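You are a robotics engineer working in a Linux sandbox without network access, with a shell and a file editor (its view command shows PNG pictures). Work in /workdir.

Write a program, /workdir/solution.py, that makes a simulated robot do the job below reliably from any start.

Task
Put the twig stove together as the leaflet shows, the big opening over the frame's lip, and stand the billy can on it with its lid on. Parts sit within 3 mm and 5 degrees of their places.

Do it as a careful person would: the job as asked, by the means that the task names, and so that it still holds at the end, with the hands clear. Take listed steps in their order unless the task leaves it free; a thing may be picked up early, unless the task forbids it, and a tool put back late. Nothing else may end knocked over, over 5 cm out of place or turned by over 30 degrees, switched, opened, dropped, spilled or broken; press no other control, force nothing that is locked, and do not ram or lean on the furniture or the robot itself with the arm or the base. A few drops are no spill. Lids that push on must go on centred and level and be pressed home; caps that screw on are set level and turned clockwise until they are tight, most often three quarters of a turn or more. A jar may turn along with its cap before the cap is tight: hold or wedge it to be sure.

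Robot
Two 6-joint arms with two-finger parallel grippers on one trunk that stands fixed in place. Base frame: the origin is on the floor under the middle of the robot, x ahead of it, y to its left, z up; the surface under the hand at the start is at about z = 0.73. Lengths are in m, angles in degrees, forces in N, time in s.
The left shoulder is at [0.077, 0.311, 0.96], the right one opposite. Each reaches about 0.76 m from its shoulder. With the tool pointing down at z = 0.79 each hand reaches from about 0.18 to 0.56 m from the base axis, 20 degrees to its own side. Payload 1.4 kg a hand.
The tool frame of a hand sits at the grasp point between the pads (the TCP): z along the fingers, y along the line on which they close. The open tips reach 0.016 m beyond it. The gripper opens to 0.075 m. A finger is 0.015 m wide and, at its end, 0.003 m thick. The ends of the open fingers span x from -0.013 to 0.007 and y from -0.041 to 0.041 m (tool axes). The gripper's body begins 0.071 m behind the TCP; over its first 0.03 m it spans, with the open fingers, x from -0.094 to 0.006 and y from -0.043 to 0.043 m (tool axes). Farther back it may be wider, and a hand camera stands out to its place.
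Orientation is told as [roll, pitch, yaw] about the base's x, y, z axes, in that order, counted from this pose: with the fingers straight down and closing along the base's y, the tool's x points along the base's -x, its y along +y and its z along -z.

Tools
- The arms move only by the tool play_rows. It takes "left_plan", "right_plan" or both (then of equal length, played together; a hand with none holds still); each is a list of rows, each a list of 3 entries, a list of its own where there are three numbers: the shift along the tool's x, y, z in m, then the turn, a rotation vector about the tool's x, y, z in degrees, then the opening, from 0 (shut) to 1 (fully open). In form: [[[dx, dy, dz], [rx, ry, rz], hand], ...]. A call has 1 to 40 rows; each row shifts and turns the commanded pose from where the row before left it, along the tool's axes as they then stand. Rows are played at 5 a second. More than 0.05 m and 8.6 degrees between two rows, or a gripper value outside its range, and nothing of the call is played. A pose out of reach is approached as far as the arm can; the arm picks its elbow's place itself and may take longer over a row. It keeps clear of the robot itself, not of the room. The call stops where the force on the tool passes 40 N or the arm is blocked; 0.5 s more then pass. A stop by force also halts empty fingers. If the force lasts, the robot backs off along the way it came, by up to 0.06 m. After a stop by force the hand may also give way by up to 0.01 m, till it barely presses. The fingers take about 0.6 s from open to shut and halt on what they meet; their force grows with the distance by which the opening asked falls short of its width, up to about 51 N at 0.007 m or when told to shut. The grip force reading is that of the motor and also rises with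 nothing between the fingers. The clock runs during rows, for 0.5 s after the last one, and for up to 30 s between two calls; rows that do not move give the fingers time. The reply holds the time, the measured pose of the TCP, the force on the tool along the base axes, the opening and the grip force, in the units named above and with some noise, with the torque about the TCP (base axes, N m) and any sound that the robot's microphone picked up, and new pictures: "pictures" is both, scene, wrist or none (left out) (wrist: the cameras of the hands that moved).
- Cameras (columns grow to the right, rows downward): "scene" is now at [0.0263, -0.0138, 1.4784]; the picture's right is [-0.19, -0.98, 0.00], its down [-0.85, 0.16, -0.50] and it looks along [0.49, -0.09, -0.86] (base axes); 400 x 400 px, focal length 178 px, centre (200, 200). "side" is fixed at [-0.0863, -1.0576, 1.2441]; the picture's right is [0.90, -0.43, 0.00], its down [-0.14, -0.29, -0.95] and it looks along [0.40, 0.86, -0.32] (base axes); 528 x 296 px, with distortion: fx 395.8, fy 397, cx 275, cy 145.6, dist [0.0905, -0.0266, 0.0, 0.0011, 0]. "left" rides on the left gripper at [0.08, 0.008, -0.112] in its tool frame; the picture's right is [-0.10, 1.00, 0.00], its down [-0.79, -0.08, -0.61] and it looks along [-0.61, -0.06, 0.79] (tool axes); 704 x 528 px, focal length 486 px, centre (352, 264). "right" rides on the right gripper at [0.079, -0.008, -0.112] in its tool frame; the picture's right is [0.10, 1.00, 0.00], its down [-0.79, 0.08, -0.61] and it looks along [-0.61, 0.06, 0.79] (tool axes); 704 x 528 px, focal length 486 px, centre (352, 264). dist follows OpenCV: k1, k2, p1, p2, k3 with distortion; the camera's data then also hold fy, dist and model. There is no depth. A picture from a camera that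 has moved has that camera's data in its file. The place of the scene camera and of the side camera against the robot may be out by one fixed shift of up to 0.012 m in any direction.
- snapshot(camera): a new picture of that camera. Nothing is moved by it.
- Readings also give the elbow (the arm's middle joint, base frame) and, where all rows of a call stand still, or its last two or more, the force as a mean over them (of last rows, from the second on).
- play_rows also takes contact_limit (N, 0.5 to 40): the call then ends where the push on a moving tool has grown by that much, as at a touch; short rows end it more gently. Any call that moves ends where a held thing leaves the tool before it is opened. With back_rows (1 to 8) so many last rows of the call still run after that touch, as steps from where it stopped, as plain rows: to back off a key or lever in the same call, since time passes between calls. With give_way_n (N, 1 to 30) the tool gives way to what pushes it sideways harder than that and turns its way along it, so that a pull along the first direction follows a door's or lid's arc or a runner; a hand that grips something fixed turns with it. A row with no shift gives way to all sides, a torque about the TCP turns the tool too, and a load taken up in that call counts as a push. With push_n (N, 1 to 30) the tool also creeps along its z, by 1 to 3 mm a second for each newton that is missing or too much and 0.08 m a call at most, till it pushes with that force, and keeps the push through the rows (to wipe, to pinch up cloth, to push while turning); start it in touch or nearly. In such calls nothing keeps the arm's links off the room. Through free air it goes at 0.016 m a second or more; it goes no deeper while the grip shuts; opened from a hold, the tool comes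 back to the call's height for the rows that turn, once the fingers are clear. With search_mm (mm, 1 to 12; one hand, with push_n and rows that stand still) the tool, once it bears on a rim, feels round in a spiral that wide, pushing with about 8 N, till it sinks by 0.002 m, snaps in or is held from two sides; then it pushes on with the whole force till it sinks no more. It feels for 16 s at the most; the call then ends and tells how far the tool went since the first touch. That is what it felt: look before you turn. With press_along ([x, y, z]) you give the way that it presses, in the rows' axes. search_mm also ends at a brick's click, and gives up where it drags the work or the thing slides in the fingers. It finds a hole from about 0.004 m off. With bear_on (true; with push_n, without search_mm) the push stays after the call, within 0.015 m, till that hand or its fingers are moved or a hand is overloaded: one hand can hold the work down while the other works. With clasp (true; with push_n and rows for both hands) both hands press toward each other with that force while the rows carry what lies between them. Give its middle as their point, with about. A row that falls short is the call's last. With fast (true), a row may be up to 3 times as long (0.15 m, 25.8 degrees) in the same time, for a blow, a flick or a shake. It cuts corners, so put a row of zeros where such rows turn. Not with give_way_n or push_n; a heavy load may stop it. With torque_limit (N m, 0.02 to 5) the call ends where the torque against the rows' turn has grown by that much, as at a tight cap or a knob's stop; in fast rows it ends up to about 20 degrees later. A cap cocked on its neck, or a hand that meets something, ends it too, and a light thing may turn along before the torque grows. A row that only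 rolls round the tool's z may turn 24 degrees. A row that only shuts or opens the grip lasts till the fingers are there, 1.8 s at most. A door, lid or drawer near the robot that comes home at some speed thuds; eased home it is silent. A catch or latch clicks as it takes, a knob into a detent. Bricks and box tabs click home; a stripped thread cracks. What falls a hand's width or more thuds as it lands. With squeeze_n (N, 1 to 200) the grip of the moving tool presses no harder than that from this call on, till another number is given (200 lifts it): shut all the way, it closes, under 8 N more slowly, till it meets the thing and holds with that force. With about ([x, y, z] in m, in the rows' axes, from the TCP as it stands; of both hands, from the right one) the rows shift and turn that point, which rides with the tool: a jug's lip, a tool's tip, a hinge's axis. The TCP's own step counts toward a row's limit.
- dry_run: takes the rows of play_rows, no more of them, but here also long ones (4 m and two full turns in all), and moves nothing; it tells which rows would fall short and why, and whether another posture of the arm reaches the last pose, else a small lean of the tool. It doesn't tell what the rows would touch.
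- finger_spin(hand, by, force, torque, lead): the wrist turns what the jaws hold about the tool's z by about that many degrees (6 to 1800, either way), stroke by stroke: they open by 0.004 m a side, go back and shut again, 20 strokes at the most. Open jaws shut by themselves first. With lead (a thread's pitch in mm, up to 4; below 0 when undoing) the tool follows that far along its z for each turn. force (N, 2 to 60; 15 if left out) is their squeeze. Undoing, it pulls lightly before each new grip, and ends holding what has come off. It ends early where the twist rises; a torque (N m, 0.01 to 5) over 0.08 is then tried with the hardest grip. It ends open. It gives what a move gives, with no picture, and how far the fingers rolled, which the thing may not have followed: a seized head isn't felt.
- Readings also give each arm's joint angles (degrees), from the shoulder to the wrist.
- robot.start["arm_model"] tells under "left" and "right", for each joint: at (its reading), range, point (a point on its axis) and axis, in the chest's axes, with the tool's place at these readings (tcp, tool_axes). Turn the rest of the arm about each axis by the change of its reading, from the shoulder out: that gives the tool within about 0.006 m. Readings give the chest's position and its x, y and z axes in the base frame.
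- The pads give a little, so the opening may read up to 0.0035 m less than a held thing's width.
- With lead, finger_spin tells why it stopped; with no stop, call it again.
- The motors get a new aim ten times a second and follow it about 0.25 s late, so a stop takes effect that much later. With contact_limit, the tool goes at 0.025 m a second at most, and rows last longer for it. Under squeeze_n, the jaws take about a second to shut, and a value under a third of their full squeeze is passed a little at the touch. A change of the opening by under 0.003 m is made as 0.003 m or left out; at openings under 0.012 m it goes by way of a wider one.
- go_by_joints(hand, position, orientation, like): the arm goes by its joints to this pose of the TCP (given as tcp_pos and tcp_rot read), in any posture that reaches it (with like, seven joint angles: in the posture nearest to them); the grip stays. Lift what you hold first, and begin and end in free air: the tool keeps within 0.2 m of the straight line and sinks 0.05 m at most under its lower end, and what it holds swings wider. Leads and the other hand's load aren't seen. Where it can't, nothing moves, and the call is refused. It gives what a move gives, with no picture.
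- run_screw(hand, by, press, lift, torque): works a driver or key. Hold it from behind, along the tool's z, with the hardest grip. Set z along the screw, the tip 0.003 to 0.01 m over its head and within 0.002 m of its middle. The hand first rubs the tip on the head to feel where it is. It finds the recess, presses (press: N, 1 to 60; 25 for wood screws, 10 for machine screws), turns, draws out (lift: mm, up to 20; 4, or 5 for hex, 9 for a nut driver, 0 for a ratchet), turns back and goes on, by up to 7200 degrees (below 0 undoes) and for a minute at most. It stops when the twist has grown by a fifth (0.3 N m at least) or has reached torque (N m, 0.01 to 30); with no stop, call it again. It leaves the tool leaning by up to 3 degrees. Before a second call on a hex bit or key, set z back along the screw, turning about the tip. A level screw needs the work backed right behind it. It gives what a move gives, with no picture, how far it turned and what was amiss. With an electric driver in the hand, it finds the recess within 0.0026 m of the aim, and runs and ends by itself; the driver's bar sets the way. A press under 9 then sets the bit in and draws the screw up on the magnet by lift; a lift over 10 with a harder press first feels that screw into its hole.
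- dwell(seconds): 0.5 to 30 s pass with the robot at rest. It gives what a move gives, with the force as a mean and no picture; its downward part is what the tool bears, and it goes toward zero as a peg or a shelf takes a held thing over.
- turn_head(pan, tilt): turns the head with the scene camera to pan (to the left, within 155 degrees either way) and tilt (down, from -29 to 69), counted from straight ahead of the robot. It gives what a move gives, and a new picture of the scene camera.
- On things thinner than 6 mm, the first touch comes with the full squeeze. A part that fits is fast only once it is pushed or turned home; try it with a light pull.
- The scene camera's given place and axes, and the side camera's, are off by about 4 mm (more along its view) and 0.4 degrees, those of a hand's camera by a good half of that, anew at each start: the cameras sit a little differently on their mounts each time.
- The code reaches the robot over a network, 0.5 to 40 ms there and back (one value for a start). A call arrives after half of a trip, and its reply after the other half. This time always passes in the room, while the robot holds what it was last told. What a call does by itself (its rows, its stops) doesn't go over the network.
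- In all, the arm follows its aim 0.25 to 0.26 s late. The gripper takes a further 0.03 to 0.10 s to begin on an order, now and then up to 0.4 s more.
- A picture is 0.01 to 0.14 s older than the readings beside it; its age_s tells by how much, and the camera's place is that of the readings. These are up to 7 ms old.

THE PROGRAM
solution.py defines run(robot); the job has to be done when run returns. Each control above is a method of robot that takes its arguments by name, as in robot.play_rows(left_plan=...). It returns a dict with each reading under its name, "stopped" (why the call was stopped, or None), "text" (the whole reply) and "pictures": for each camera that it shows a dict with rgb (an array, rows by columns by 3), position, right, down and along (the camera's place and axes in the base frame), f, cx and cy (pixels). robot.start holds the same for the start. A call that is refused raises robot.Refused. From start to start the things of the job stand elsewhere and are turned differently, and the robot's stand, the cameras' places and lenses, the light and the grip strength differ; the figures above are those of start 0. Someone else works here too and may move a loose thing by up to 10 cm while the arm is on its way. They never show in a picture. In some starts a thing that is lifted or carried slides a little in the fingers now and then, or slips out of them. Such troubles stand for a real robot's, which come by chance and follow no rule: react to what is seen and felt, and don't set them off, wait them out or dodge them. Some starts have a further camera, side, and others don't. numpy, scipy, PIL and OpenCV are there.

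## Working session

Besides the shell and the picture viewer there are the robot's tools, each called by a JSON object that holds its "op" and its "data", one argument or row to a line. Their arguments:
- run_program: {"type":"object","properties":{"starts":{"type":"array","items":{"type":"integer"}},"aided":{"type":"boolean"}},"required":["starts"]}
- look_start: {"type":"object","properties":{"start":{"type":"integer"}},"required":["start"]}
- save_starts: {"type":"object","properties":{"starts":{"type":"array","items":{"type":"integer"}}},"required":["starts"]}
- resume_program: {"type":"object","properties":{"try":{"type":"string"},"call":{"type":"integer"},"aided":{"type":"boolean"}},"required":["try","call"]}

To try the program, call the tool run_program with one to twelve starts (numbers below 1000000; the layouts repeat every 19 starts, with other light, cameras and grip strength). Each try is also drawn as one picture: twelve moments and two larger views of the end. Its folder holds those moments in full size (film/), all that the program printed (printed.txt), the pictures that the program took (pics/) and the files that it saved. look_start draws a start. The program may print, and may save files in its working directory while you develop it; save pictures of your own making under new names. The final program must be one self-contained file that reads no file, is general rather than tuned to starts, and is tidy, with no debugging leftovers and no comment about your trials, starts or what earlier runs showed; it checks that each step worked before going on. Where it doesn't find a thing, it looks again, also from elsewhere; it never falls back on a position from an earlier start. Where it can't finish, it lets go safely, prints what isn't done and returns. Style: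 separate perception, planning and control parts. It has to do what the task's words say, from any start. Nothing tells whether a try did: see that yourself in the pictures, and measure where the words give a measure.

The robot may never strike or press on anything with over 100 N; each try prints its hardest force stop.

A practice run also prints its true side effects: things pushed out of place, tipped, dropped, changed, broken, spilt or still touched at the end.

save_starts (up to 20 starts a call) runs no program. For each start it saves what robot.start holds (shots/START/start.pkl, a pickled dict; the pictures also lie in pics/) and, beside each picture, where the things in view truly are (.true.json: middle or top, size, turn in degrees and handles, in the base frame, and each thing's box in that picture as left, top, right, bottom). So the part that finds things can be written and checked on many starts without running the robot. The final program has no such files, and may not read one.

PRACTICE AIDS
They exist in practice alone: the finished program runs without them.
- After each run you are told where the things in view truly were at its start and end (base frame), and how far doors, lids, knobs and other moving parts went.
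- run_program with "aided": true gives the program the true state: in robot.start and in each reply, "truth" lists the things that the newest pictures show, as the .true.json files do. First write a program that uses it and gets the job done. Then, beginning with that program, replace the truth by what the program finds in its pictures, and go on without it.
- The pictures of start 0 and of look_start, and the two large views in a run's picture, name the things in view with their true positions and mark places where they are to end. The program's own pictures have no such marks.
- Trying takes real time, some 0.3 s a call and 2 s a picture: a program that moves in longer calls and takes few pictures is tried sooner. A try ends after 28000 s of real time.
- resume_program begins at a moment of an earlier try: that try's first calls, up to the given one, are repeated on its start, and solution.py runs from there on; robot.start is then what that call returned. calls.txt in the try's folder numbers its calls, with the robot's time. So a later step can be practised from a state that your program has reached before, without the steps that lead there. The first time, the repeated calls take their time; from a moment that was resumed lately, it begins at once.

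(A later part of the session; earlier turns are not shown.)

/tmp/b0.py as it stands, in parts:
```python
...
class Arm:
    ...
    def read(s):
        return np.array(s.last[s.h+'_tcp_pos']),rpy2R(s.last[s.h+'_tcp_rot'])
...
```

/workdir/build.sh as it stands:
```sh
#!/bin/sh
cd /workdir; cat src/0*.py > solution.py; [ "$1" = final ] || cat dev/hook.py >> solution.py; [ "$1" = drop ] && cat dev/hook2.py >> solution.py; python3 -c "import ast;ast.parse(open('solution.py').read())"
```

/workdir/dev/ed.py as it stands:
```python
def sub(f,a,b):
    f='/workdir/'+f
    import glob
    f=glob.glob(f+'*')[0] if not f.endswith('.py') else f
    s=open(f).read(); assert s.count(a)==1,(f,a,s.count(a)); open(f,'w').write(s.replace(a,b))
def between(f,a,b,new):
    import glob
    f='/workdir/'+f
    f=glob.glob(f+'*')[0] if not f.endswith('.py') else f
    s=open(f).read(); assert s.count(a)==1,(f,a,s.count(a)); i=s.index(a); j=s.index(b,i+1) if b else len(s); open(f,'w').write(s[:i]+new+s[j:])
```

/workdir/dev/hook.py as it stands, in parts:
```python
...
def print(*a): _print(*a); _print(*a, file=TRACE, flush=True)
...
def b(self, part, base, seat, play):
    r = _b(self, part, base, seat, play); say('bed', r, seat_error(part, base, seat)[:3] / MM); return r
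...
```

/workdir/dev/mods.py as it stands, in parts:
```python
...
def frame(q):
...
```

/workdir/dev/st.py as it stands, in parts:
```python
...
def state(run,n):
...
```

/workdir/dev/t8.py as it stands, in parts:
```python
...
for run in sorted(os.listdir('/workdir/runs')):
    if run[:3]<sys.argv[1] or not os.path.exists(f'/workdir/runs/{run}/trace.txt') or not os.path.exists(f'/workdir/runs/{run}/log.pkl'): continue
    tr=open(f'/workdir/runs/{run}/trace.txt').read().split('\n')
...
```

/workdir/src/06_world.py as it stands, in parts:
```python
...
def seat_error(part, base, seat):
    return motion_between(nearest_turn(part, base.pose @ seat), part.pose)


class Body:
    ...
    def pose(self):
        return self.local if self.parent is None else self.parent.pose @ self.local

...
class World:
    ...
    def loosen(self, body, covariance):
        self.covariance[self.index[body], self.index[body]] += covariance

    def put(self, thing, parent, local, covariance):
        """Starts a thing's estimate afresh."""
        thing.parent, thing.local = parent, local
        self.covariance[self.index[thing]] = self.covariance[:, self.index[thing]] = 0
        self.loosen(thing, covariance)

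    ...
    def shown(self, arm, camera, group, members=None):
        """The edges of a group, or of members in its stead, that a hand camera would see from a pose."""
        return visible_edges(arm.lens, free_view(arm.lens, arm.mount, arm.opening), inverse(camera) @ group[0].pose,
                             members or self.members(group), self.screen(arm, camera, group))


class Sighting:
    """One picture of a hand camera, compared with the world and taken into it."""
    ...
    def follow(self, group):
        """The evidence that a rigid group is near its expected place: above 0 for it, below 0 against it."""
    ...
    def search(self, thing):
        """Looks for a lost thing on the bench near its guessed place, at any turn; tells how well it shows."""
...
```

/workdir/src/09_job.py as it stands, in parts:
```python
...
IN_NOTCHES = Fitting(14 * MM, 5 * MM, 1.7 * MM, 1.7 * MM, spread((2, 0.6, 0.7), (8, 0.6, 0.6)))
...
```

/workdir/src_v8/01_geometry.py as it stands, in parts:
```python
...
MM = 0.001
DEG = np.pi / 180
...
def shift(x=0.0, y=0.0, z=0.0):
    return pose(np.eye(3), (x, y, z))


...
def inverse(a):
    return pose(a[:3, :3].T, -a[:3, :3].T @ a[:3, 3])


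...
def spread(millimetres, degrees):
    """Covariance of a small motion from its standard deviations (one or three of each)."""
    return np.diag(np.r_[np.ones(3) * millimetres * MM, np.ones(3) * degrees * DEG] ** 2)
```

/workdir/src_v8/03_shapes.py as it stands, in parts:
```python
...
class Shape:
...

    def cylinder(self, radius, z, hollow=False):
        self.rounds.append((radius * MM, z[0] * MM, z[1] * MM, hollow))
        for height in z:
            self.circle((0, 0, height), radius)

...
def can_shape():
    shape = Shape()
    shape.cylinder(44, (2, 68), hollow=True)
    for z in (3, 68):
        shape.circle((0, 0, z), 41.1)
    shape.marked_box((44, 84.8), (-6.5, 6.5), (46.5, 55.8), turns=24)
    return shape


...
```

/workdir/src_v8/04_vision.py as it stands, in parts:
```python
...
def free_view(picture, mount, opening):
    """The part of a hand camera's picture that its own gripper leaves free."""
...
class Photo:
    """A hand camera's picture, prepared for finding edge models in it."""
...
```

View /workdir/v/a.png

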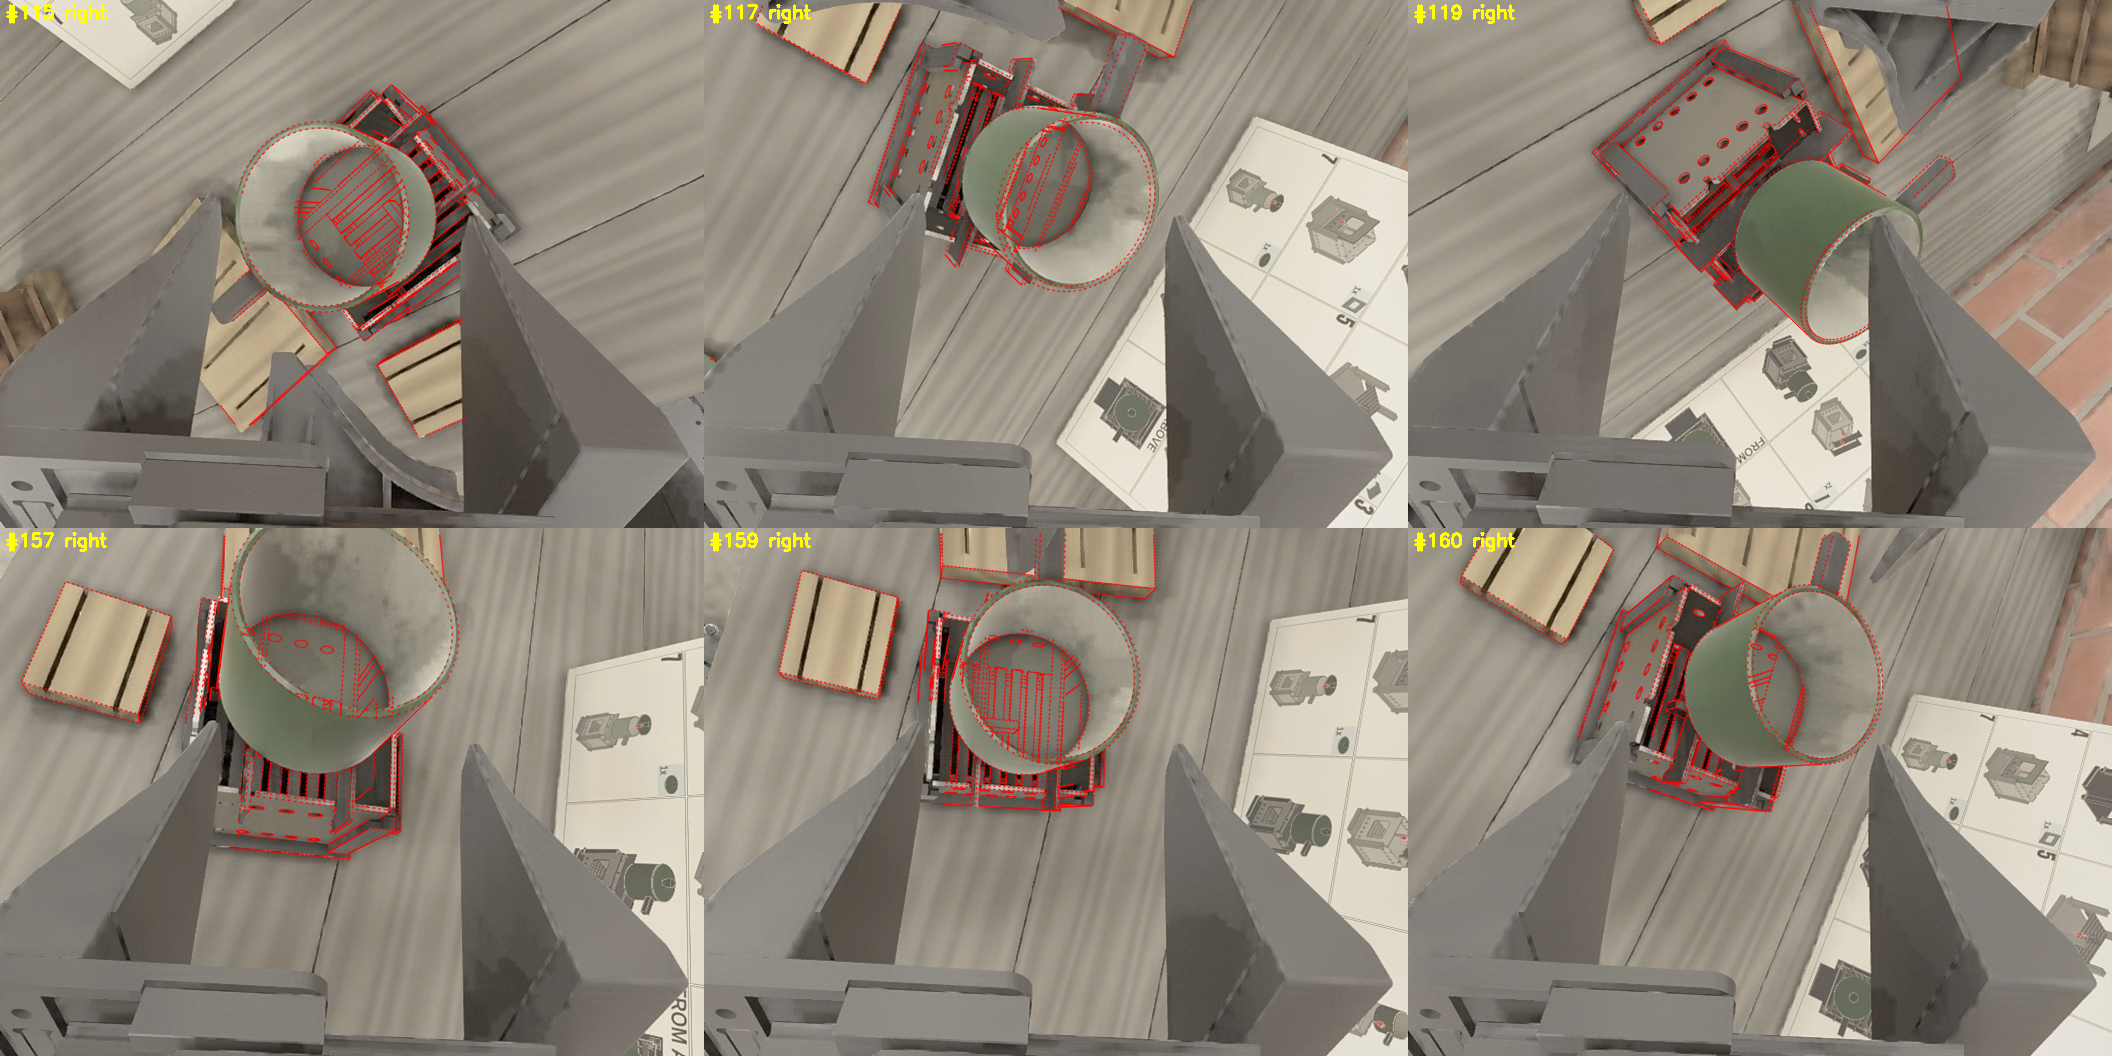

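```bash
cd /workdir; cat src/04_*.py; for r in runs/035_*; do echo $r; grep -A1 " measured" $r/trace.txt | grep -v "^--" | paste - - | sed 's/  */ /g' | cut -c1-130; done
```

```text
# ======================================================================================================
# Perception: fitting edge models to one picture
# ======================================================================================================

Edges = namedtuple('Edges', 'points pixels normals slopes')
Fit = namedtuple('Fit', 'pose information pull share count merit')      # share of its points that meet an edge
NO_FIT = Fit(None, None, None, 0.0, 0, -np.inf)

ORIENTATIONS = 8
EDGE_NOISE, MODEL_ERROR = 0.65, 0.2 * MM             # in pixels, and on the thing
NEAREST = 0.06
INDEPENDENT_POINTS = 40
CHANCE_HITS = 0.3


def camera_pose(picture):
    u, _, v = np.linalg.svd(np.array([picture['right'], picture['down'], picture['along']]).T)
    return pose(u @ v, picture['position'])


def project(picture, points):
    """Pixels of points that are given in the camera's axes."""
    depth = np.maximum(points[..., 2:], 0.01)
    return points[..., :2] / depth * picture['f'] + (picture['cx'] - 0.5, picture['cy'] - 0.5)


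def free_view(picture, mount, opening):
    """The part of a hand camera's picture that its own gripper leaves free."""
    free = np.ones(picture['rgb'].shape[:2], np.uint8)
    finger = np.array([(8, -1, 17), (-9, -1, 17), (8, 4, 17), (-9, 4, 17), (9, 13, -40), (9, 25, -66),
                       (9, -1, -66), (-60, -1, -66), (-60, 25, -66)]) * MM + (0, opening * FULL_OPENING / 2, 0)
    body = np.array(list(itertools.product((-90, 9), (-48, 48), (-66, -110)))) * MM
    for part in (finger, finger * (1, -1, 1), body):
        corners = project(picture, apply(inverse(mount), part))
        cv2.fillConvexPoly(free, cv2.convexHull(corners.astype(np.int32)), 0)
    return cv2.erode(free, np.ones((13, 13), np.uint8), borderValue=0) > 0


def visible_edges(picture, free, place, members, blocked):
    """The edge points that a camera sees of a rigid group.

    place is the group's pose in the camera's axes, members are (shape, pose in the group), and blocked
    tells for points in the camera's axes whether something else hides them.
    """
    eye = inverse(place)[:3, 3]
    outlines = [shape.outline(apply(inverse(at), eye)) for shape, at in members]
    points = np.vstack([apply(at, p) for (p, _), (_, at) in zip(outlines, members)])
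    directions = np.vstack([d @ at[:3, :3].T for (_, d), (_, at) in zip(outlines, members)])
    seen = apply(place, points)
    pixels = project(picture, seen)
    tangents = project(picture, apply(place, points + directions * MM)) - pixels
    lengths = np.linalg.norm(tangents, axis=1) + 1e-9
    keep = ((seen[:, 2] > NEAREST) & (lengths * seen[:, 2] > 0.25 * MM * picture['f'])
            & (pixels > 0).all(1) & (pixels < free.shape[::-1]).all(1))
    keep[keep] = free[pixels[keep, 1].astype(int), pixels[keep, 0].astype(int)]
    for shape, at in members:
        keep[keep] = ~shape.hides(apply(inverse(at), eye), apply(inverse(at), points[keep]))
    keep[keep] = ~blocked(seen[keep])
    normals = tangents[keep, ::-1] * (-1, 1) / lengths[keep, None]
    seen = seen[keep]
    across = np.column_stack([normals, -(normals * seen[:, :2]).sum(1) / seen[:, 2]]) * picture['f'] / seen[:, 2:]
    across = across @ place[:3, :3]
    slopes = np.hstack([across, np.cross(points[keep], across)])
    return Edges(points[keep], pixels[keep], normals, slopes)


def edge_information(slopes, weights):
    """Weights of edge points as measurements; neighbours share their errors, so they count for less."""
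    variances = EDGE_NOISE ** 2 + ((MODEL_ERROR * slopes[:, :3]) ** 2).sum(1)
    weights = weights * min(1, INDEPENDENT_POINTS / (weights.sum() + 1e-9)) / variances
    return slopes.T @ (slopes * weights[:, None]), weights


class Photo:
    """A hand camera's picture, prepared for finding edge models in it."""

    def __init__(self, picture, free):
        self.picture, self.free = picture, free
        image = picture['rgb'].astype(np.float32)
        self.image = cv2.GaussianBlur(np.log(image + 0.35 * np.median(image)), (0, 0), 0.7)
        self.random = np.random.default_rng(0)
        self.levels = self._edge_maps()

    def _edge_maps(self):
        """How edge-like each pixel is for each orientation, at four degrees of blur."""
        gx, gy = (cv2.Sobel(self.image, cv2.CV_32F, *order, scale=1 / 8) for order in ((1, 0), (0, 1)))
        xx, xy, yy = (cv2.blur(cv2.transform(g, np.full((1, 3), 1 / 3)), (3, 3)) for g in (gx * gx, gx * gy, gy * gy))
        angles = np.arange(ORIENTATIONS) * np.pi / ORIENTATIONS
        across = [np.sqrt(np.maximum(c * c * xx + 2 * c * s * xy + s * s * yy, 0))
                  for c, s in zip(np.cos(angles).tolist(), np.sin(angles).tolist())]
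        pyramids = []
        for k in range(ORIENTATIONS):
            strength = np.maximum(across[k] - across[k - ORIENTATIONS // 2], 0) * self.free
            pyramid = [strength / (strength + 0.03)]
            for _ in range(3):
                pyramid.append(cv2.pyrDown(pyramid[-1]))
            pyramids.append([np.pad(cv2.GaussianBlur(m, (0, 0), 0.7) - 0.7 * cv2.GaussianBlur(m, (0, 0), 3), 1)
                             for m in pyramid])
        return [np.array(maps) for maps in zip(*pyramids)]

    def _scores(self, edges, places, level):
        maps = self.levels[level]
        bins = np.round(np.arctan2(edges.normals[:, 1], edges.normals[:, 0]) / np.pi * ORIENTATIONS).astype(int)
        pixels = project(self.picture, apply(places.astype(np.float32), edges.points.astype(np.float32)))
        cells = np.clip(pixels / 2 ** level + 1.5, 0, np.array(maps.shape[:0:-1]) - 1).astype(int)
        return maps[bins % ORIENTATIONS, cells[..., 1], cells[..., 0]].mean(1)

    def side_scores(self, corners, level):
        """How well each side of many polygons (camera's axes) meets an edge."""
        maps, pixels = self.levels[level], project(self.picture, corners).astype(np.float32)
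        sides = np.roll(pixels, -1, 1) - pixels
        bins = np.round(np.arctan2(sides[..., 0], -sides[..., 1]) / np.pi * ORIENTATIONS).astype(int) % ORIENTATIONS
        points = pixels[:, :, None] + sides[:, :, None] * np.linspace(0.07, 0.93, 8, dtype=np.float32)[:, None]
        cells = np.clip(points / 2 ** level + 1.5, 0, np.array(maps.shape[:0:-1], np.float32) - 1).astype(np.int32)
        return maps[bins[..., None], cells[..., 1], cells[..., 0]].mean(2)

    def _draw(self, covariance, count):
        return self.random.normal(size=(count, 6)) @ np.linalg.cholesky(covariance).T

    def _search(self, edges, place, covariance, modes):
        """Poses near place at which the edges fit well, with their scores: a coarse to fine random search."""
        total = len(edges.points)
        edges = Edges(*(column[::max(1, total // 130)] for column in edges))
        metric = edges.slopes.T @ edges.slopes / len(edges.points)
        prior = np.linalg.inv(covariance)
        start = int(np.clip(np.log2(np.sqrt(np.trace(metric @ covariance)) / 2.5), 0, 2))
        volume = np.sqrt(np.linalg.det(np.eye(6) + covariance @ metric / 4 ** start))
        motions = self._draw(covariance, int(np.clip(30 * volume, 300, 6000)))
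        motions = motions[np.argsort(-self._scores(edges, place @ twist(motions), start))]
        found = []
        while len(motions) and len(found) < modes:
            best, apart = motions[:1], motions - motions[0]
            motions = motions[((apart @ metric) * apart).sum(1) > 4 ** (start + 1)]
            for level in (start, start, max(start - 1, 0), max(start - 1, 0), 0):
                steps = self._draw(np.linalg.inv(metric / 4 ** level / 0.7 + prior), 160)
                trials = np.vstack([best, best[np.arange(160) % len(best)] + steps])
                scores = self._scores(edges, place @ twist(trials), level) - 0.002 * ((trials @ prior) * trials).sum(1)
                best = trials[np.argsort(-scores)[:8]]
            found.append((scores.max() * np.sqrt(total), place @ twist(best[0])))
        return found

    def _nearest_edges(self, edges, blur):
        """For each edge point the offset to the picture's nearest edge, and that edge's weight."""
        span = np.arange(-int(2.5 * blur) - 1.5, int(2.5 * blur) + 1.6, 0.5)
        profile = 0
        for along in range(-2, 3):
            centres = edges.pixels + along * edges.normals[:, ::-1] * (-1, 1)
            grid = (centres[:, None] + span[:, None] * edges.normals[:, None]).astype(np.float32)
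            profile = profile + cv2.remap(self.image, grid, None, cv2.INTER_LINEAR, borderMode=cv2.BORDER_REPLICATE)
        slope = np.sqrt((((profile[:, 2:] - profile[:, :-2]) / 5) ** 2).mean(2))
        before, middle, after, span = slope[:, :-2], slope[:, 1:-1], slope[:, 2:], span[2:-2]
        merit = np.minimum(middle, 0.08) * (middle >= before) * (middle > after) * np.exp(-0.5 * (span / blur) ** 2)
        peak = np.arange(len(merit)), merit.argmax(1)
        vertex = 0.25 * (before - after)[peak] / ((before - 2 * middle + after)[peak] - 1e-9)
        weights = np.clip((middle[peak] - 0.007) / 0.025, 0, 1) * (merit[peak] > 0)
        return span[peak[1]] + np.clip(vertex, -0.5, 0.5), weights

    def _refine(self, edges_at, place, expected, covariance):
        prior = np.linalg.inv(covariance)
        for blur in (2.0, 1.4, 1.0, 1.0):
            edges = edges_at(place)
            if len(edges.points) < 12:
                return NO_FIT
            offsets, strengths = self._nearest_edges(edges, blur)
            motion, back = np.zeros(6), motion_between(place, expected)
            for _ in range(4):
                misses = offsets - edges.slopes @ motion
                information, weights = edge_information(edges.slopes, strengths / (1 + (misses / (0.5 * blur)) ** 2))
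                motion = np.linalg.solve(information + prior, edges.slopes.T @ (weights * offsets) + prior @ back)
            place = place @ twist(motion)
        misses = offsets - edges.slopes @ motion
        hits = strengths * (abs(misses) < 1)
        merit = (hits - CHANCE_HITS).sum() - back @ prior @ back
        return Fit(place, information, edges.slopes.T @ (weights * misses), hits.mean(), len(hits), merit)

    def match(self, members, guesses, covariance, blocked):
        """The best fit of a rigid group near any of the guessed poses (camera's axes)."""
        def edges_at(place):
            return visible_edges(self.picture, self.free, place, members, blocked)

        found = []
        for guess in guesses:
            edges = edges_at(guess)
            if len(edges.points) >= 12:
                modes = 6 if len(guesses) == 1 else 2
                found += [(*mode, guess) for mode in self._search(edges, guess, covariance, modes)]
        found.sort(key=lambda mode: -mode[0])
        fits = [self._refine(edges_at, place, guess, covariance) for _, place, guess in found[:2 + len(guesses) // 3]]
        return max(fits, key=lambda fit: fit.merit, default=NO_FIT)

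runs/035_start130
 925 !! stopped in row 2 (left hand): the held thing left the tool; the commanded pose is now the measured one []	Setback: the lef
 929 relocate vent plate 	1757 measured 181
1757 = err [-0.8 0.2 -0.1] [-0.1 -0.1 -0. ] TRUE [-1. 0.1 0. ] yaw 0 tilt 0 	1767 measured 175
1767 = err [-1.5 -0.3 0.3] [-1.4 -0. 0.1] TRUE [-0.8 -0.2 0. ] yaw 0 tilt 0 	1876 measured -91
1876 = err [0. 0. 0.] [ 0. -0. 0.] TRUE [-1. 0.1 0. ] yaw 0 tilt 1 	1887 measured 117
1887 = err [-0.4 0.1 -0.3] [-0. 0. 0.5] TRUE [-0.8 -0.2 0. ] yaw 0 tilt 0 	1981 measured 83
1981 = err [-0.7 0.3 0. ] [ 0.5 -0. 0.1] TRUE [-1. 0.1 0. ] yaw 0 tilt 0 	1990 measured 108
1990 = err [-1.2 -0.2 -0.1] [-2.2 0. -0. ] TRUE [-1.7 -0.1 0. ] yaw 0 tilt 1 	
runs/035_start131
1214 measured 161	1214 = err [ 0.6 -0.1 -0.1] [ 0.2 -0.2 -0. ] TRUE [1.5 0.4 0. ] yaw 0 tilt 0 
1228 measured 173	1228 = err [1.3 0.3 0.1] [ 0.5 0.4 -0.2] TRUE [-0.5 -0.2 0. ] yaw 0 tilt 0 
1402 measured -127	1402 = err [ 0. 0. -0.] [ 0. -0. -0.] TRUE [1.5 0.4 0. ] yaw 0 tilt 0 
1416 measured 118	1416 = err [ 0.9 0.4 -0. ] [ 1.7 0. -0.5] TRUE [-0.5 -0.2 0. ] yaw 0 tilt 0 
1442 !! stopped in row 9 (right hand): the held thing left the tool; the commanded pose is now the measured one ['heard: thud']	Se
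1445 relocate lid 	1532 measured -89
1532 = err [0. 0. 0.] [-0. 0. 0.] TRUE [1.5 0.4 0. ] yaw 0 tilt 0 	1550 measured 98
1550 = err [0.6 1.1 1.4] [ 0.4 -0. -0.6] TRUE [-0.5 -0.2 0. ] yaw 0 tilt 0 	1691 measured 86
1691 = err [1.1 0.2 0.4] [ 0.2 0.1 -0.1] TRUE [1.5 0.4 0. ] yaw 0 tilt 0 	1703 measured 105
1703 = err [1. 0. 0.3] [-2.8 -0.1 -0.3] TRUE [-0.5 -0.2 0. ] yaw 0 tilt 0 	
runs/035_start132
1063 measured 199	1063 = err [ 0.7 -0.6 0.3] [ 0. 0.1 -0.1] TRUE [ 0.8 -1.2 0. ] yaw 0 tilt 0 
1074 measured 191	1074 = err [ 1.1 -0.3 0.3] [-0.1 0.2 0.3] TRUE [ 0.1 -1.4 0. ] yaw 1 tilt 0 
1323 measured -67	1323 = err [ 1.4 -0.5 -0.4] [-0.3 0.3 0.3] TRUE [ 0.8 -1.2 0. ] yaw 0 tilt 0 
1340 measured 110	1340 = err [ 0.6 1. -0.2] [ 7.8 -0. 0.3] TRUE [ 1.2 -0.6 0. ] yaw 0 tilt 0 
1502 measured 177	1502 = err [ 0.6 -0.5 0.2] [ 0.1 -0. 0.1] TRUE [ 0.8 -1.2 0. ] yaw 1 tilt 0 
1519 measured 211	1519 = err [-0.6 0.1 1. ] [-0.5 0.1 0.1] TRUE [-0.8 -0.2 0. ] yaw 1 tilt 0 
1663 measured 24	1663 = err [ 0.5 -0.9 1.3] [41.5 0.6 -2.1] TRUE [ 0.8 -1.2 0. ] yaw 1 tilt 0 
1675 measured 128	1675 = err [-0.7 0.2 -0.4] [-0.9 -0.1 0. ] TRUE [-0.8 -0.2 0. ] yaw 1 tilt 1 
runs/035_start133
1261 measured 209	1261 = err [ 0.2 0.1 -0.2] [-0.3 0.3 -0.2] TRUE [ 0.2 -0.4 0. ] yaw 0 tilt 0 
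1278 measured 201	1278 = err [ 0.5 -0.4 0. ] [-0.2 0.2 0.1] TRUE [-1. 0.1 0. ] yaw 0 tilt 0 
1427 measured 2	1427 = err [ 0.1 -0.8 0.4] [-0.2 0.2 1.5] TRUE [ 0.2 -0.4 0. ] yaw 0 tilt 0 
1444 measured 129	1444 = err [ 0.5 -0.4 0. ] [-0.1 0.1 0.3] TRUE [-1. 0.1 0. ] yaw 0 tilt 0 
1588 measured 81	1588 = err [-0.1 0.4 0.1] [ 0.3 -0.1 -0.3] TRUE [ 0.2 -0.4 0. ] yaw 0 tilt 0 
1603 measured 129	1603 = err [ 0.5 -0.4 -0.1] [-0.3 0. 0.3] TRUE [-1. 0.1 0. ] yaw 0 tilt 0 
runs/035_start134
1306 measured 188	1306 = err [ 0. -0.1 -0. ] [-0.8 0. 0.1] TRUE [ 0.1 -0.7 0. ] yaw 0 tilt 0 
1317 measured 152	1317 = err [ 0.3 -0.3 0.1] [-0.8 0.1 0.3] TRUE [0.5 0. 0. ] yaw 0 tilt 0 
1444 measured 114	1444 = err [-0.2 -0.2 -0.1] [-1.3 0.1 0.2] TRUE [ 0.1 -0.7 0. ] yaw 0 tilt 0 
1484 measured 49	1484 = err [ 0.4 -0.5 0.1] [-1.3 -0. 0.5] TRUE [0.5 0. 0. ] yaw 0 tilt 0 
1618 measured 133	1618 = err [-0.1 -0. 0. ] [-1.9 0. 0. ] TRUE [ 0.1 -0.7 0. ] yaw 0 tilt 1 
1633 measured 101	1633 = err [ 0.3 -0.4 -0. ] [-1.2 -0.2 0.5] TRUE [0.5 0. 0. ] yaw 0 tilt 0 
runs/035_start135
1442 measured 151	1442 = err [ 0.2 -0.8 0.2] [-0.8 0.2 -0.3] TRUE [-0.5 1.4 0. ] yaw 0 tilt 0 
1456 measured 150	1456 = err [-0.4 -0.9 0.5] [-0.7 -0. 0.1] TRUE [0.7 0.7 0. ] yaw 0 tilt 0 
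1690 measured -47	1690 = err [ 0. 0. -0.] [-0. -0. 0.] TRUE [0.5 1.2 0. ] yaw 0 tilt 0 
1714 measured 149	1714 = err [-0.7 -0.6 0.3] [-0.5 -0.1 -0.1] TRUE [0.7 0.7 0. ] yaw 0 tilt 0 
1812 measured 117	1812 = err [-0.5 -0.5 -0.3] [ 0.4 0.2 -0. ] TRUE [0.5 1.2 0. ] yaw 0 tilt 0 
1823 measured 113	1823 = err [-0.5 -0.8 -0. ] [ 0. -0. -0.] TRUE [0.7 0.7 0. ] yaw 0 tilt 0 
runs/035_start136
1332 measured 163	1332 = err [0.7 0. 0.1] [-0.6 -0.1 -0. ] TRUE [-0.5 -0.2 0. ] yaw 0 tilt 0 
1344 measured 192	1344 = err [ 0.3 -0.2 0.2] [-0.2 -0.1 0.2] TRUE [-0.7 -0. 0. ] yaw 0 tilt 0 
1555 measured -115	1555 = err [-0. 0. 0.] [-0. -0. -0.] TRUE [-0.5 -0.2 0. ] yaw 0 tilt 0 
1572 measured 103	1572 = err [2.3 0.2 0.1] [-2.1 0.7 -1.1] TRUE [-0.4 0.9 0. ] yaw 0 tilt 0 
1694 measured 66	1694 = err [ 0.3 0. -0.1] [ 0.4 -0.1 -0.1] TRUE [-0.5 -0.2 0. ] yaw 0 tilt 0 
1704 measured 139	1704 = err [ 0.4 -0.6 0.3] [-0.1 0.2 -0.4] TRUE [-0.4 0.9 0. ] yaw 0 tilt 0 
runs/035_start137
1067 measured 205	1067 = err [ 0.7 -0.7 0.2] [-0.2 0. 0.2] TRUE [ 0. -1.1 0. ] yaw 0 tilt 0 
1083 measured 180	1083 = err [-0.5 -0.2 -0.1] [ 0.5 0.1 -0.3] TRUE [-1.2 -0.4 0. ] yaw 0 tilt 0 
1292 measured -39	1292 = err [-0. 0. -0.] [ 0. 0. -0.] TRUE [ 0. -1.1 0. ] yaw 0 tilt 0 
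1307 measured 126	1307 = err [-0.7 -0.3 0. ] [-3.6 0.1 -0.1] TRUE [-1.2 -0.4 0. ] yaw 0 tilt 3 
1439 measured 79	1439 = err [ 0.4 -0.7 0.2] [ 0.2 -0.1 -0.1] TRUE [ 0. -1.1 0. ] yaw 0 tilt 0 
1452 measured 129	1452 = err [-0.5 -0.5 -0.1] [-2.9 0.1 -0.4] TRUE [-1.2 -0.4 0. ] yaw 0 tilt 3 
1561 measured 138	1561 = err [ 1.1 -0.6 0.4] [-0.5 -0.1 0.2] TRUE [ 0. -1.1 0. ] yaw 0 tilt 0 
1579 measured 173	1579 = err [-1. -0.2 0. ] [-0.6 -0.3 0.2] TRUE [-1.2 -0.4 0. ] yaw 0 tilt 0 
1697 measured 54	1697 = err [ 0.5 -0.2 0.2] [ 5.1 -0.1 -0. ] TRUE [ 0. -1.1 0. ] yaw 0 tilt 0 
1707 measured 127	1707 = err [-0.6 -0.8 0.6] [-0.4 -0.1 0. ] TRUE [-1.2 -0.4 0. ] yaw 0 tilt 0 
1833 measured 205	1833 = err [-0.5 -0.1 -0.2] [-0.4 -0. -0.1] TRUE [-0.8 0.1 0. ] yaw 0 tilt 0 
1840 measured 197	1840 = err [-0.7 0. -0.3] [ 0.3 -0. -0.5] TRUE [-1.2 -0.4 0. ] yaw 0 tilt 0 
1958 measured 1	1958 = err [-2.9 1. -0.6] [-0.9 0.3 1.7] TRUE [-0.8 0.1 0. ] yaw 0 tilt 0 
1968 measured 126	1968 = err [-0.6 -0.1 -0. ] [-0.1 -0.1 -0.3] TRUE [-1.2 -0.4 0. ] yaw 0 tilt 0 
2097 measured 182	2097 = err [-0.1 -0.6 0.5] [ 0.3 -0.2 0.1] TRUE [ 0.2 -0.1 0. ] yaw 0 tilt 0 
2105 measured 200	2105 = err [-0.5 -0.5 0.2] [-0. 0. -0.] TRUE [-1.2 -0.4 0. ] yaw 0 tilt 0 
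2218 measured -88	2218 = err [-0. 0. -0.] [ 0. 0. -0.] TRUE [ 0.2 -0.1 0. ] yaw 0 tilt 0 
2227 measured 131	2227 = err [-0.5 -0.1 0.1] [-0.2 -0. 0.1] TRUE [-1.2 -0.4 0. ] yaw 0 tilt 0 
2304 measured 70	2304 = err [ 0.1 -0.4 -0. ] [0. 0. 0.1] TRUE [ 0.2 -0.1 0. ] yaw 0 tilt 0 
2313 measured 130	2313 = err [-0.6 -0.2 -0.1] [-0.1 -0. 0. ] TRUE [-1.2 -0.4 0. ] yaw 0 tilt 0 
runs/035_start138
1193 measured 203	1193 = err [ 0.8 -0.5 -0. ] [ 0.3 -0.1 0.1] TRUE [ 1.9 -1.3 0. ] yaw 0 tilt 0 
1206 measured 201	1206 = err [ 0.1 -0.5 0.1] [ 0.1 0. -0.1] TRUE [ 0.2 -1.3 0. ] yaw 0 tilt 0 
1365 measured 132	1365 = err [ 1.1 -0.1 -0. ] [-0.4 0.1 -0.4] TRUE [ 1.9 -1.3 0. ] yaw 0 tilt 1 
1400 measured 27	1400 = err [-0.2 -0.8 -0.5] [ 0.1 0. -0. ] TRUE [ 0.2 -1.3 0. ] yaw 0 tilt 0 
1543 measured 142	1543 = err [ 1.2 -0.7 -0.1] [-1.6 0. -0. ] TRUE [ 1.9 -1.3 0. ] yaw 0 tilt 1 
1562 measured 104	1562 = err [ 0.1 -1. -0.4] [ 0.2 0. -0.2] TRUE [ 0.2 -1.3 0. ] yaw 0 tilt 0 
runs/035_start139
1120 measured 195	1120 = err [ 0.1 0.3 -0.1] [-0. 0.5 -0.2] TRUE [ 0.1 -0.1 0. ] yaw 0 tilt 0 
1143 measured 187	1143 = err [-0.3 0.4 0.6] [-0.6 0. -0.1] TRUE [ 0.1 -0.4 0. ] yaw 0 tilt 0 
1315 measured -40	1315 = err [-0.3 0.9 0.6] [0.7 0.3 0.1] TRUE [-0.7 -0.8 0. ] yaw 0 tilt 0 
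1328 measured 132	1328 = err [ 0. -0.1 -0.2] [-0.3 0. 0. ] TRUE [ 0.1 -0.4 0. ] yaw 0 tilt 0 
1483 measured 98	1483 = err [ 0.2 0.5 -0.1] [-1.7 -0.6 0.3] TRUE [ 0.1 -0.1 0. ] yaw 0 tilt 0 
1502 measured 121	1502 = err [-0.2 0.2 -0.2] [-0.2 -0.1 0.1] TRUE [ 0.1 -0.4 0. ] yaw 0 tilt 0 
runs/035_start140
1055 !! stopped in row 7 (right hand): the held thing left the tool; the commanded pose is now the measured one []	Setback: the ri
1059 relocate pot bar 	1678 !! stopped in row 9 (right hand): the held thing left the tool; the commanded pose is now the measured
Setback: the right arm was stopped (stopped in row 9 (right hand): the held thing left the tool; the commanded pose is now the mea
runs/035_start62
1208 measured 201	1208 = err [-1. -0.6 -0. ] [ 0.1 -0.1 0.1] TRUE [-1. -0.5 0. ] yaw 0 tilt 0 
1222 measured 193	1222 = err [ 0.2 -0.2 -0. ] [-0.2 -0.1 0. ] TRUE [-0.5 -0.1 0. ] yaw 0 tilt 0 
1402 measured 137	1402 = err [-1. -0.4 -0. ] [-0. -0.1 0.1] TRUE [-1. -0.5 0. ] yaw 0 tilt 0 
1432 measured -49	1432 = err [ 0.2 0.2 -0.2] [ 0.1 -0.1 -0.7] TRUE [ 0.5 -0.3 0. ] yaw 0 tilt 0 
1597 measured 143	1597 = err [-0.9 -0.3 0.2] [-0.2 0. 0.1] TRUE [-1. -0.5 0. ] yaw 0 tilt 0 
1617 measured 107	1617 = err [ 0.4 -0.1 -0. ] [ 0.2 0.1 -0.1] TRUE [ 0.5 -0.3 0. ] yaw 0 tilt 0 
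```

```bash
cd /workdir/dev; cat > e.py <<'E'
from ed import *
sub('src/03_', """    def cylinder(self, radius, z, hollow=False):
        self.rounds.append((radius * MM, z[0] * MM, z[1] * MM, hollow))
""", """    def round_bulk(self, radius, z, hollow=False):
        self.rounds.append((radius * MM, z[0] * MM, z[1] * MM, hollow))

    def cylinder(self, radius, z, hollow=False):
        self.round_bulk(radius, z, hollow)
""")
sub('src/03_', """    shape.cylinder(44, (2, 68), hollow=True)
""", """    shape.cylinder(44, (2, 68), hollow=True)
    shape.round_bulk(43.5, (1, 3))
""")
E
python3 e.py; cd ..; ./build.sh; cd dev; cat rb.py lib.py | head -40
cat > t9.py <<'E'
"""replay of the measure pictures: single-view estimates of the bars"""
from st import *
import re,sys,glob
out=[]
for run in sys.argv[1:]:
    lines=open(f'/workdir/runs/{run}/trace.txt').read().split('\n');cur=None;jobs=[]
    for l in lines:
        m=re.search(r'measure pot bar frame at\[ *0\. +(-?24)',l)
        if m: cur=[int(m.group(1)),[]];continue
        if cur:
            m=re.search(r'#(\d+) ',l)
            if m: cur[1].append(int(m.group(1)))
            if '= err' in l: jobs.append((*cur,l[l.index('TRUE'):] if 'TRUE' in l else ''));cur=None
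    for y,ns,true in jobs:
        res=[]
        for n in ns:
            B,r=state(run,n);W=B.world;K=B.kit;arm=next(a for a in W.arms if a.side==r['side'])
            pic={**r['pic'],'rgb':cv2.imdecode(r['pic']['rgb'],1)}
            arm.mount=r['mount'];arm.lens=pic;arm.camera.local=inverse(arm.tool.pose)@r['cam']
            seat=shift(0,y*MM,104*MM);bar=min(K.bars,key=lambda b:np.linalg.norm((b.pose-K.frame.pose@seat)[:3,3]))
            W.put(bar,K.frame,seat,IN_NOTCHES.play);W.loosen(K.frame,spread(.3,.1))
            s=Sighting.__new__(Sighting);s.world,s.arm=W,arm;s.photo=Photo(pic,free_view(pic,arm.mount,arm.opening))
            s.follow([K.frame]);cnt=len(W.shown(arm,arm.camera.pose,[bar]).points)
            ev=s.follow([bar]);e=seat_error(bar,K.frame,seat);eye=(inverse(bar.pose)@arm.camera.pose)[:3,3]
            res.append('#%d n%d ev%.0f t%.1f y%.1f e%.0f'%(n,cnt,ev,e[3]/DEG,e[1]/MM,np.degrees(np.arctan2(eye[2],eye[1]))))
        print(run[-3:],'CL'[0]*(K.can.parent is K.frame)+'L'*(K.lid.parent is K.can),true[-8:],' | '.join(res),flush=True)
E
export OMP_NUM_THREADS=1; (python3 t9.py 035_start132 035_start137 > /tmp/a.txt &  python3 t9.py 035_start130 035_start131 035_start136 > /tmp/b.txt; wait); cat /tmp/a.txt /tmp/b.txt
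```

```text
from lib import *
SH={'frame':FRAME,'lid':LID,'billy can':CAN,'plate holder':RACK,'bar rest':REST,'grate':GRATE,'feed plate':FEED_PLATE,'vent plate':VENT_PLATE,'pot bar':BAR}
NAMES={'frame':'stove frame','grate':'fire grate','lid':'billy lid'}
CEN={'frame':(0,-18,50),'billy can':(20.5,0,34),'grate':(0,0,18.8),'lid':(0,0,15),'pot bar':(0,0,9),'plate holder':(0,0,11),'bar rest':(0,0,7.8)}
def cen(t): return np.array(CEN.get(t.name,(0,0,50)))*MM
ST=pickle.load(open('/workdir/shots/0/start.pkl','rb'))
def rebuild(r):
    pic={**r['pic'],'rgb':cv2.imdecode(r['pic']['rgb'],1)}
    arms=[Arm(h,rd(ST,h),ST['pictures'][h]) for h in(LEFT,RIGHT)];T=[]
    for nm,p,lost in r['poses']:
        t=Thing(nm,SH[nm],None);t.local=p;t.lost=lost;T.append(t)
    W=World(arms,T)
    for k,(a,q,tool) in enumerate(zip(arms,r['joints'],r['tools'])):
        a.joints=q;a.pose=forward(a.side,q).tool;a.tool.local=inverse(a.pose)@tool;a.opening=r.get('openings',[.1,.1])[k]
    arm=arms[r['side']==RIGHT];arm.opening=r['opening'];arm.mount=r['mount'];arm.lens=pic;arm.camera.local=inverse(arm.tool.pose)@r['cam']
    return W,arm,Photo(pic,free_view(pic,arm.mount,arm.opening))
def true_of(r,t):
    c=[x for x in r['truth'] or [] if x['name']==NAMES.get(t.name,t.name)]
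    return min(c,key=lambda x:np.linalg.norm(x['centre']-apply(t.pose,cen(t)))) if c else None
import glob,sys,time,pickle
sys.path.insert(0,'/workdir/dev')
import mont
for _f in sorted(glob.glob('/workdir/src/0*.py')): exec(compile(open(_f).read(),_f,'exec'))
np.set_printoptions(suppress=True,precision=3,linewidth=170)
def rd(r,h): return pose(Rotation.from_euler('xyz',r[h+'_tcp_rot'],degrees=True).as_matrix(),r[h+'_tcp_pos'])@TOOL_DOWN
def overlay(pic,free,items,s=2,blocked=lambda p:np.zeros(len(p),bool)):
    im=cv2.resize(mont.bright(pic['rgb']),None,fx=s,fy=s,interpolation=cv2.INTER_CUBIC)
    for place,members in items:
        e=visible_edges(pic,free,place,members,blocked)
        for u,k in zip(e.pixels,e.normals):
            t=np.array([-k[1],k[0]]);a=((u+t+.5)*s-.5)*16;b=((u-t+.5)*s-.5)*16
            cv2.line(im,tuple(map(int,a)),tuple(map(int,b)),(255,0,0),1,cv2.LINE_AA,4)
    return im
OFF={'stove frame':(0,-.018),'billy can':(.0205,0),'feed plate':(0,-.0769)}
def truth_pose(t): 
    return on_bench(*t['centre'][:2],t['yaw'])@shift(*(-np.array(OFF.get(t['name'],(0,0)))))
I4=np.eye(4)
GROUP={'stove frame':[(FRAME,I4)],'fire grate':[(GRATE,I4)],'billy can':[(CAN,I4)],'billy lid':[(LID,I4)],
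 'plate holder':[(RACK,I4)]+[(VENT_PLATE if k else FEED_PLATE,RACK_SLOTS[k]) for k in range(4)],'bar rest':[(REST,I4)]+[(BAR,s) for s in REST_SLOTS]}
132   tilt 0  #85 n154 ev93 t0.1 y-0.3 e73 | #86 n161 ev106 t-0.2 y-0.5 e66
132   tilt 0  #87 n159 ev89 t0.0 y-0.3 e65 | #88 n157 ev101 t-0.4 y-0.3 e41
132 C  tilt 0  #115 n47 ev31 t0.2 y-0.3 e75 | #116 n48 ev26 t-0.6 y-0.3 e62 | #117 n36 ev17 t0.0 y0.0 e62 | #118 n52 ev32 t-1.5 y-1.2 e52
132 C  tilt 0  #119 n114 ev54 t8.1 y1.1 e41 | #120 n107 ev60 t3.1 y-0.1 e32
132   tilt 0  #137 n155 ev77 t0.0 y-0.2 e69 | #138 n161 ev102 t0.2 y-0.3 e62
132   tilt 0  #139 n162 ev104 t-1.0 y0.1 e42 | #140 n163 ev108 t-0.1 y0.1 e55
132 C  tilt 0  #157 n49 ev26 t0.7 y-0.4 e73 | #158 n46 ev30 t0.9 y-0.1 e55 | #159 n48 ev32 t0.9 y-0.2 e74 | #160 n50 ev23 t0.1 y-0.2 e59
132 C  tilt 1  #161 n114 ev59 t-0.8 y0.2 e38 | #162 n115 ev64 t-1.1 y0.1 e47
137   tilt 0  #90 n156 ev103 t-0.3 y-0.8 e71 | #91 n159 ev102 t-1.0 y-0.5 e45
137   tilt 0  #92 n164 ev81 t1.4 y0.0 e36 | #93 n160 ev105 t0.1 y-0.2 e57
137 C  tilt 0  #118 n51 ev33 t-0.2 y-0.4 e64 | #119 n51 ev23 t0.2 y-0.3 e76 | #120 n46 ev22 t-0.7 y-0.4 e58 | #121 n45 ev31 t0.5 y-0.4 e77
137 C  tilt 3  #122 n108 ev61 t-3.8 y-0.3 e40 | #123 n115 ev63 t-2.8 y-0.2 e40
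137 L  tilt 0  #141 n63 ev38 t0.1 y-0.2 e54 | #142 n64 ev41 t0.1 y-0.5 e60
137 L  tilt 3  #143 n117 ev64 t-2.9 y-1.0 e38 | #144 n115 ev63 t-3.0 y-0.0 e39
137   tilt 0  #152 n67 ev28 t2.4 y-0.5 e72 | #153 n98 ev62 t-0.4 y-0.5 e60 | #154 n80 ev47 t-0.5 y-0.3 e46
137   tilt 0  #155 n164 ev85 t-0.5 y-0.1 e37 | #156 n161 ev89 t-0.5 y0.2 e37
137 C  tilt 0  #176 n48 ev32 t4.3 y0.1 e70 | #177 n52 ev26 t0.7 y-0.5 e55 | #178 n49 ev34 t0.8 y-0.3 e56 | #179 n49 ev31 t-0.2 y-0.2 e58
137 C  tilt 0  #180 n117 ev59 t-0.4 y-1.0 e37 | #181 n115 ev64 t-1.0 y-1.0 e49
137   tilt 0  #198 n164 ev101 t-0.6 y-0.9 e39 | #199 n161 ev105 t-0.3 y-0.1 e52
137   tilt 0  #200 n161 ev101 t0.5 y0.0 e60 | #201 n164 ev96 t-0.4 y-0.1 e37
137 C  tilt 0  #218 n43 ev23 t0.2 y-0.7 e58 | #219 n48 ev27 t1.2 y-0.1 e73 | #220 n49 ev28 t0.3 y-0.0 e58 | #221 n50 ev33 t0.1 y-0.0 e58
137 C  tilt 0  #222 n114 ev60 t0.2 y-0.2 e54 | #223 n114 ev63 t-0.1 y-0.1 e49
137   tilt 0  #240 n164 ev83 t3.4 y-0.7 e34 | #241 n162 ev96 t0.0 y-0.3 e50
137   tilt 0  #242 n161 ev104 t-0.2 y-0.2 e55 | #243 n159 ev94 t0.1 y-0.2 e64
137 C  tilt 0  #262 n48 ev29 t-0.0 y-0.2 e60 | #263 n43 ev22 t0.6 y-0.1 e55 | #264 n50 ev17 t-5.9 y-1.6 e82 | #265 n7 ev0 t0.0 y0.0 e69
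137 C  tilt 0  #266 n114 ev66 t-0.2 y-0.1 e49 | #267 n107 ev63 t-0.6 y-1.0 e33
137 CL  tilt 0  #283 n61 ev33 t4.2 y-0.4 e36 | #284 n55 ev36 t-0.3 y-0.3 e60
137 CL  tilt 0  #285 n113 ev60 t1.3 y0.1 e37 | #286 n118 ev65 t-1.7 y-1.1 e40
130   tilt 0  #125 n164 ev87 t0.4 y0.4 e62 | #126 n161 ev91 t-1.0 y-0.0 e54
130   tilt 0  #127 n159 ev97 t-1.7 y-0.2 e43 | #128 n164 ev66 t3.8 y0.8 e61
130 C  tilt 1  #145 n49 ev28 t2.0 y0.3 e71 | #146 n48 ev21 t1.1 y-1.2 e55 | #147 n48 ev25 t1.3 y0.3 e56 | #148 n1 ev0 t0.0 y0.0 e72
130 C  tilt 0  #149 n104 ev54 t0.9 y0.2 e43 | #150 n116 ev58 t0.5 y-0.7 e38
130 CL  tilt 0  #166 n86 ev52 t0.5 y0.4 e118 | #167 n61 ev30 t0.6 y-0.1 e39
130 CL  tilt 1  #168 n113 ev58 t-2.4 y-0.5 e50 | #169 n112 ev53 t-1.9 y0.1 e53
131   tilt 0  #102 n159 ev83 t-0.1 y0.1 e71 | #103 n161 ev67 t0.2 y-0.0 e57
131   tilt 0  #104 n161 ev76 t-0.2 y0.1 e63 | #105 n153 ev90 t-1.0 y-0.2 e38
131 C  tilt 0  #124 n36 ev17 t0.0 y0.0 e76 | #125 n51 ev22 t4.0 y0.5 e57 | #126 n51 ev18 t-1.0 y-0.9 e60 | #127 n17 ev0 t0.0 y0.0 e76
131 C  tilt 0  #128 n115 ev54 t-2.7 y-1.3 e37 | #129 n115 ev56 t2.6 y0.1 e35
131 C  tilt 0  #139 n47 ev-0 t0.0 y0.0 e59 | #140 n49 ev27 t-1.7 y-0.4 e70 | #141 n21 ev0 t0.0 y0.0 e76 | #142 n54 ev18 t-1.1 y-0.2 e65
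131 C  tilt 0  #143 n115 ev56 t-0.2 y-1.0 e36 | #144 n110 ev36 t-0.5 y-0.7 e34
131 CL  tilt 0  #164 n82 ev47 t0.6 y0.2 e118 | #165 n61 ev37 t0.0 y0.1 e111
131 CL  tilt 0  #166 n116 ev53 t3.5 y-0.1 e35 | #167 n114 ev58 t0.5 y-0.1 e41
136   tilt 0  #101 n162 ev65 t0.6 y0.1 e116 | #102 n161 ev90 t1.1 y0.1 e141
136   tilt 0  #103 n159 ev93 t-0.5 y0.3 e136 | #104 n161 ev99 t0.5 y0.2 e131
136 C  tilt 0  #127 n48 ev25 t0.8 y0.2 e119 | #128 n36 ev22 t-0.1 y0.2 e105 | #129 n21 ev0 t0.0 y0.0 e105 | #130 n45 ev25 t1.1 y-0.2 e122
136 C  tilt 0  #131 n115 ev57 t0.9 y0.2 e134 | #132 n112 ev45 t3.6 y-0.2 e136
136 CL  tilt 0  #148 n80 ev34 t-1.3 y-0.2 e70 | #149 n65 ev32 t0.2 y-0.2 e71
136 CL  tilt 0  #150 n118 ev67 t0.1 y0.4 e141 | #151 n113 ev71 t0.1 y0.1 e140
```

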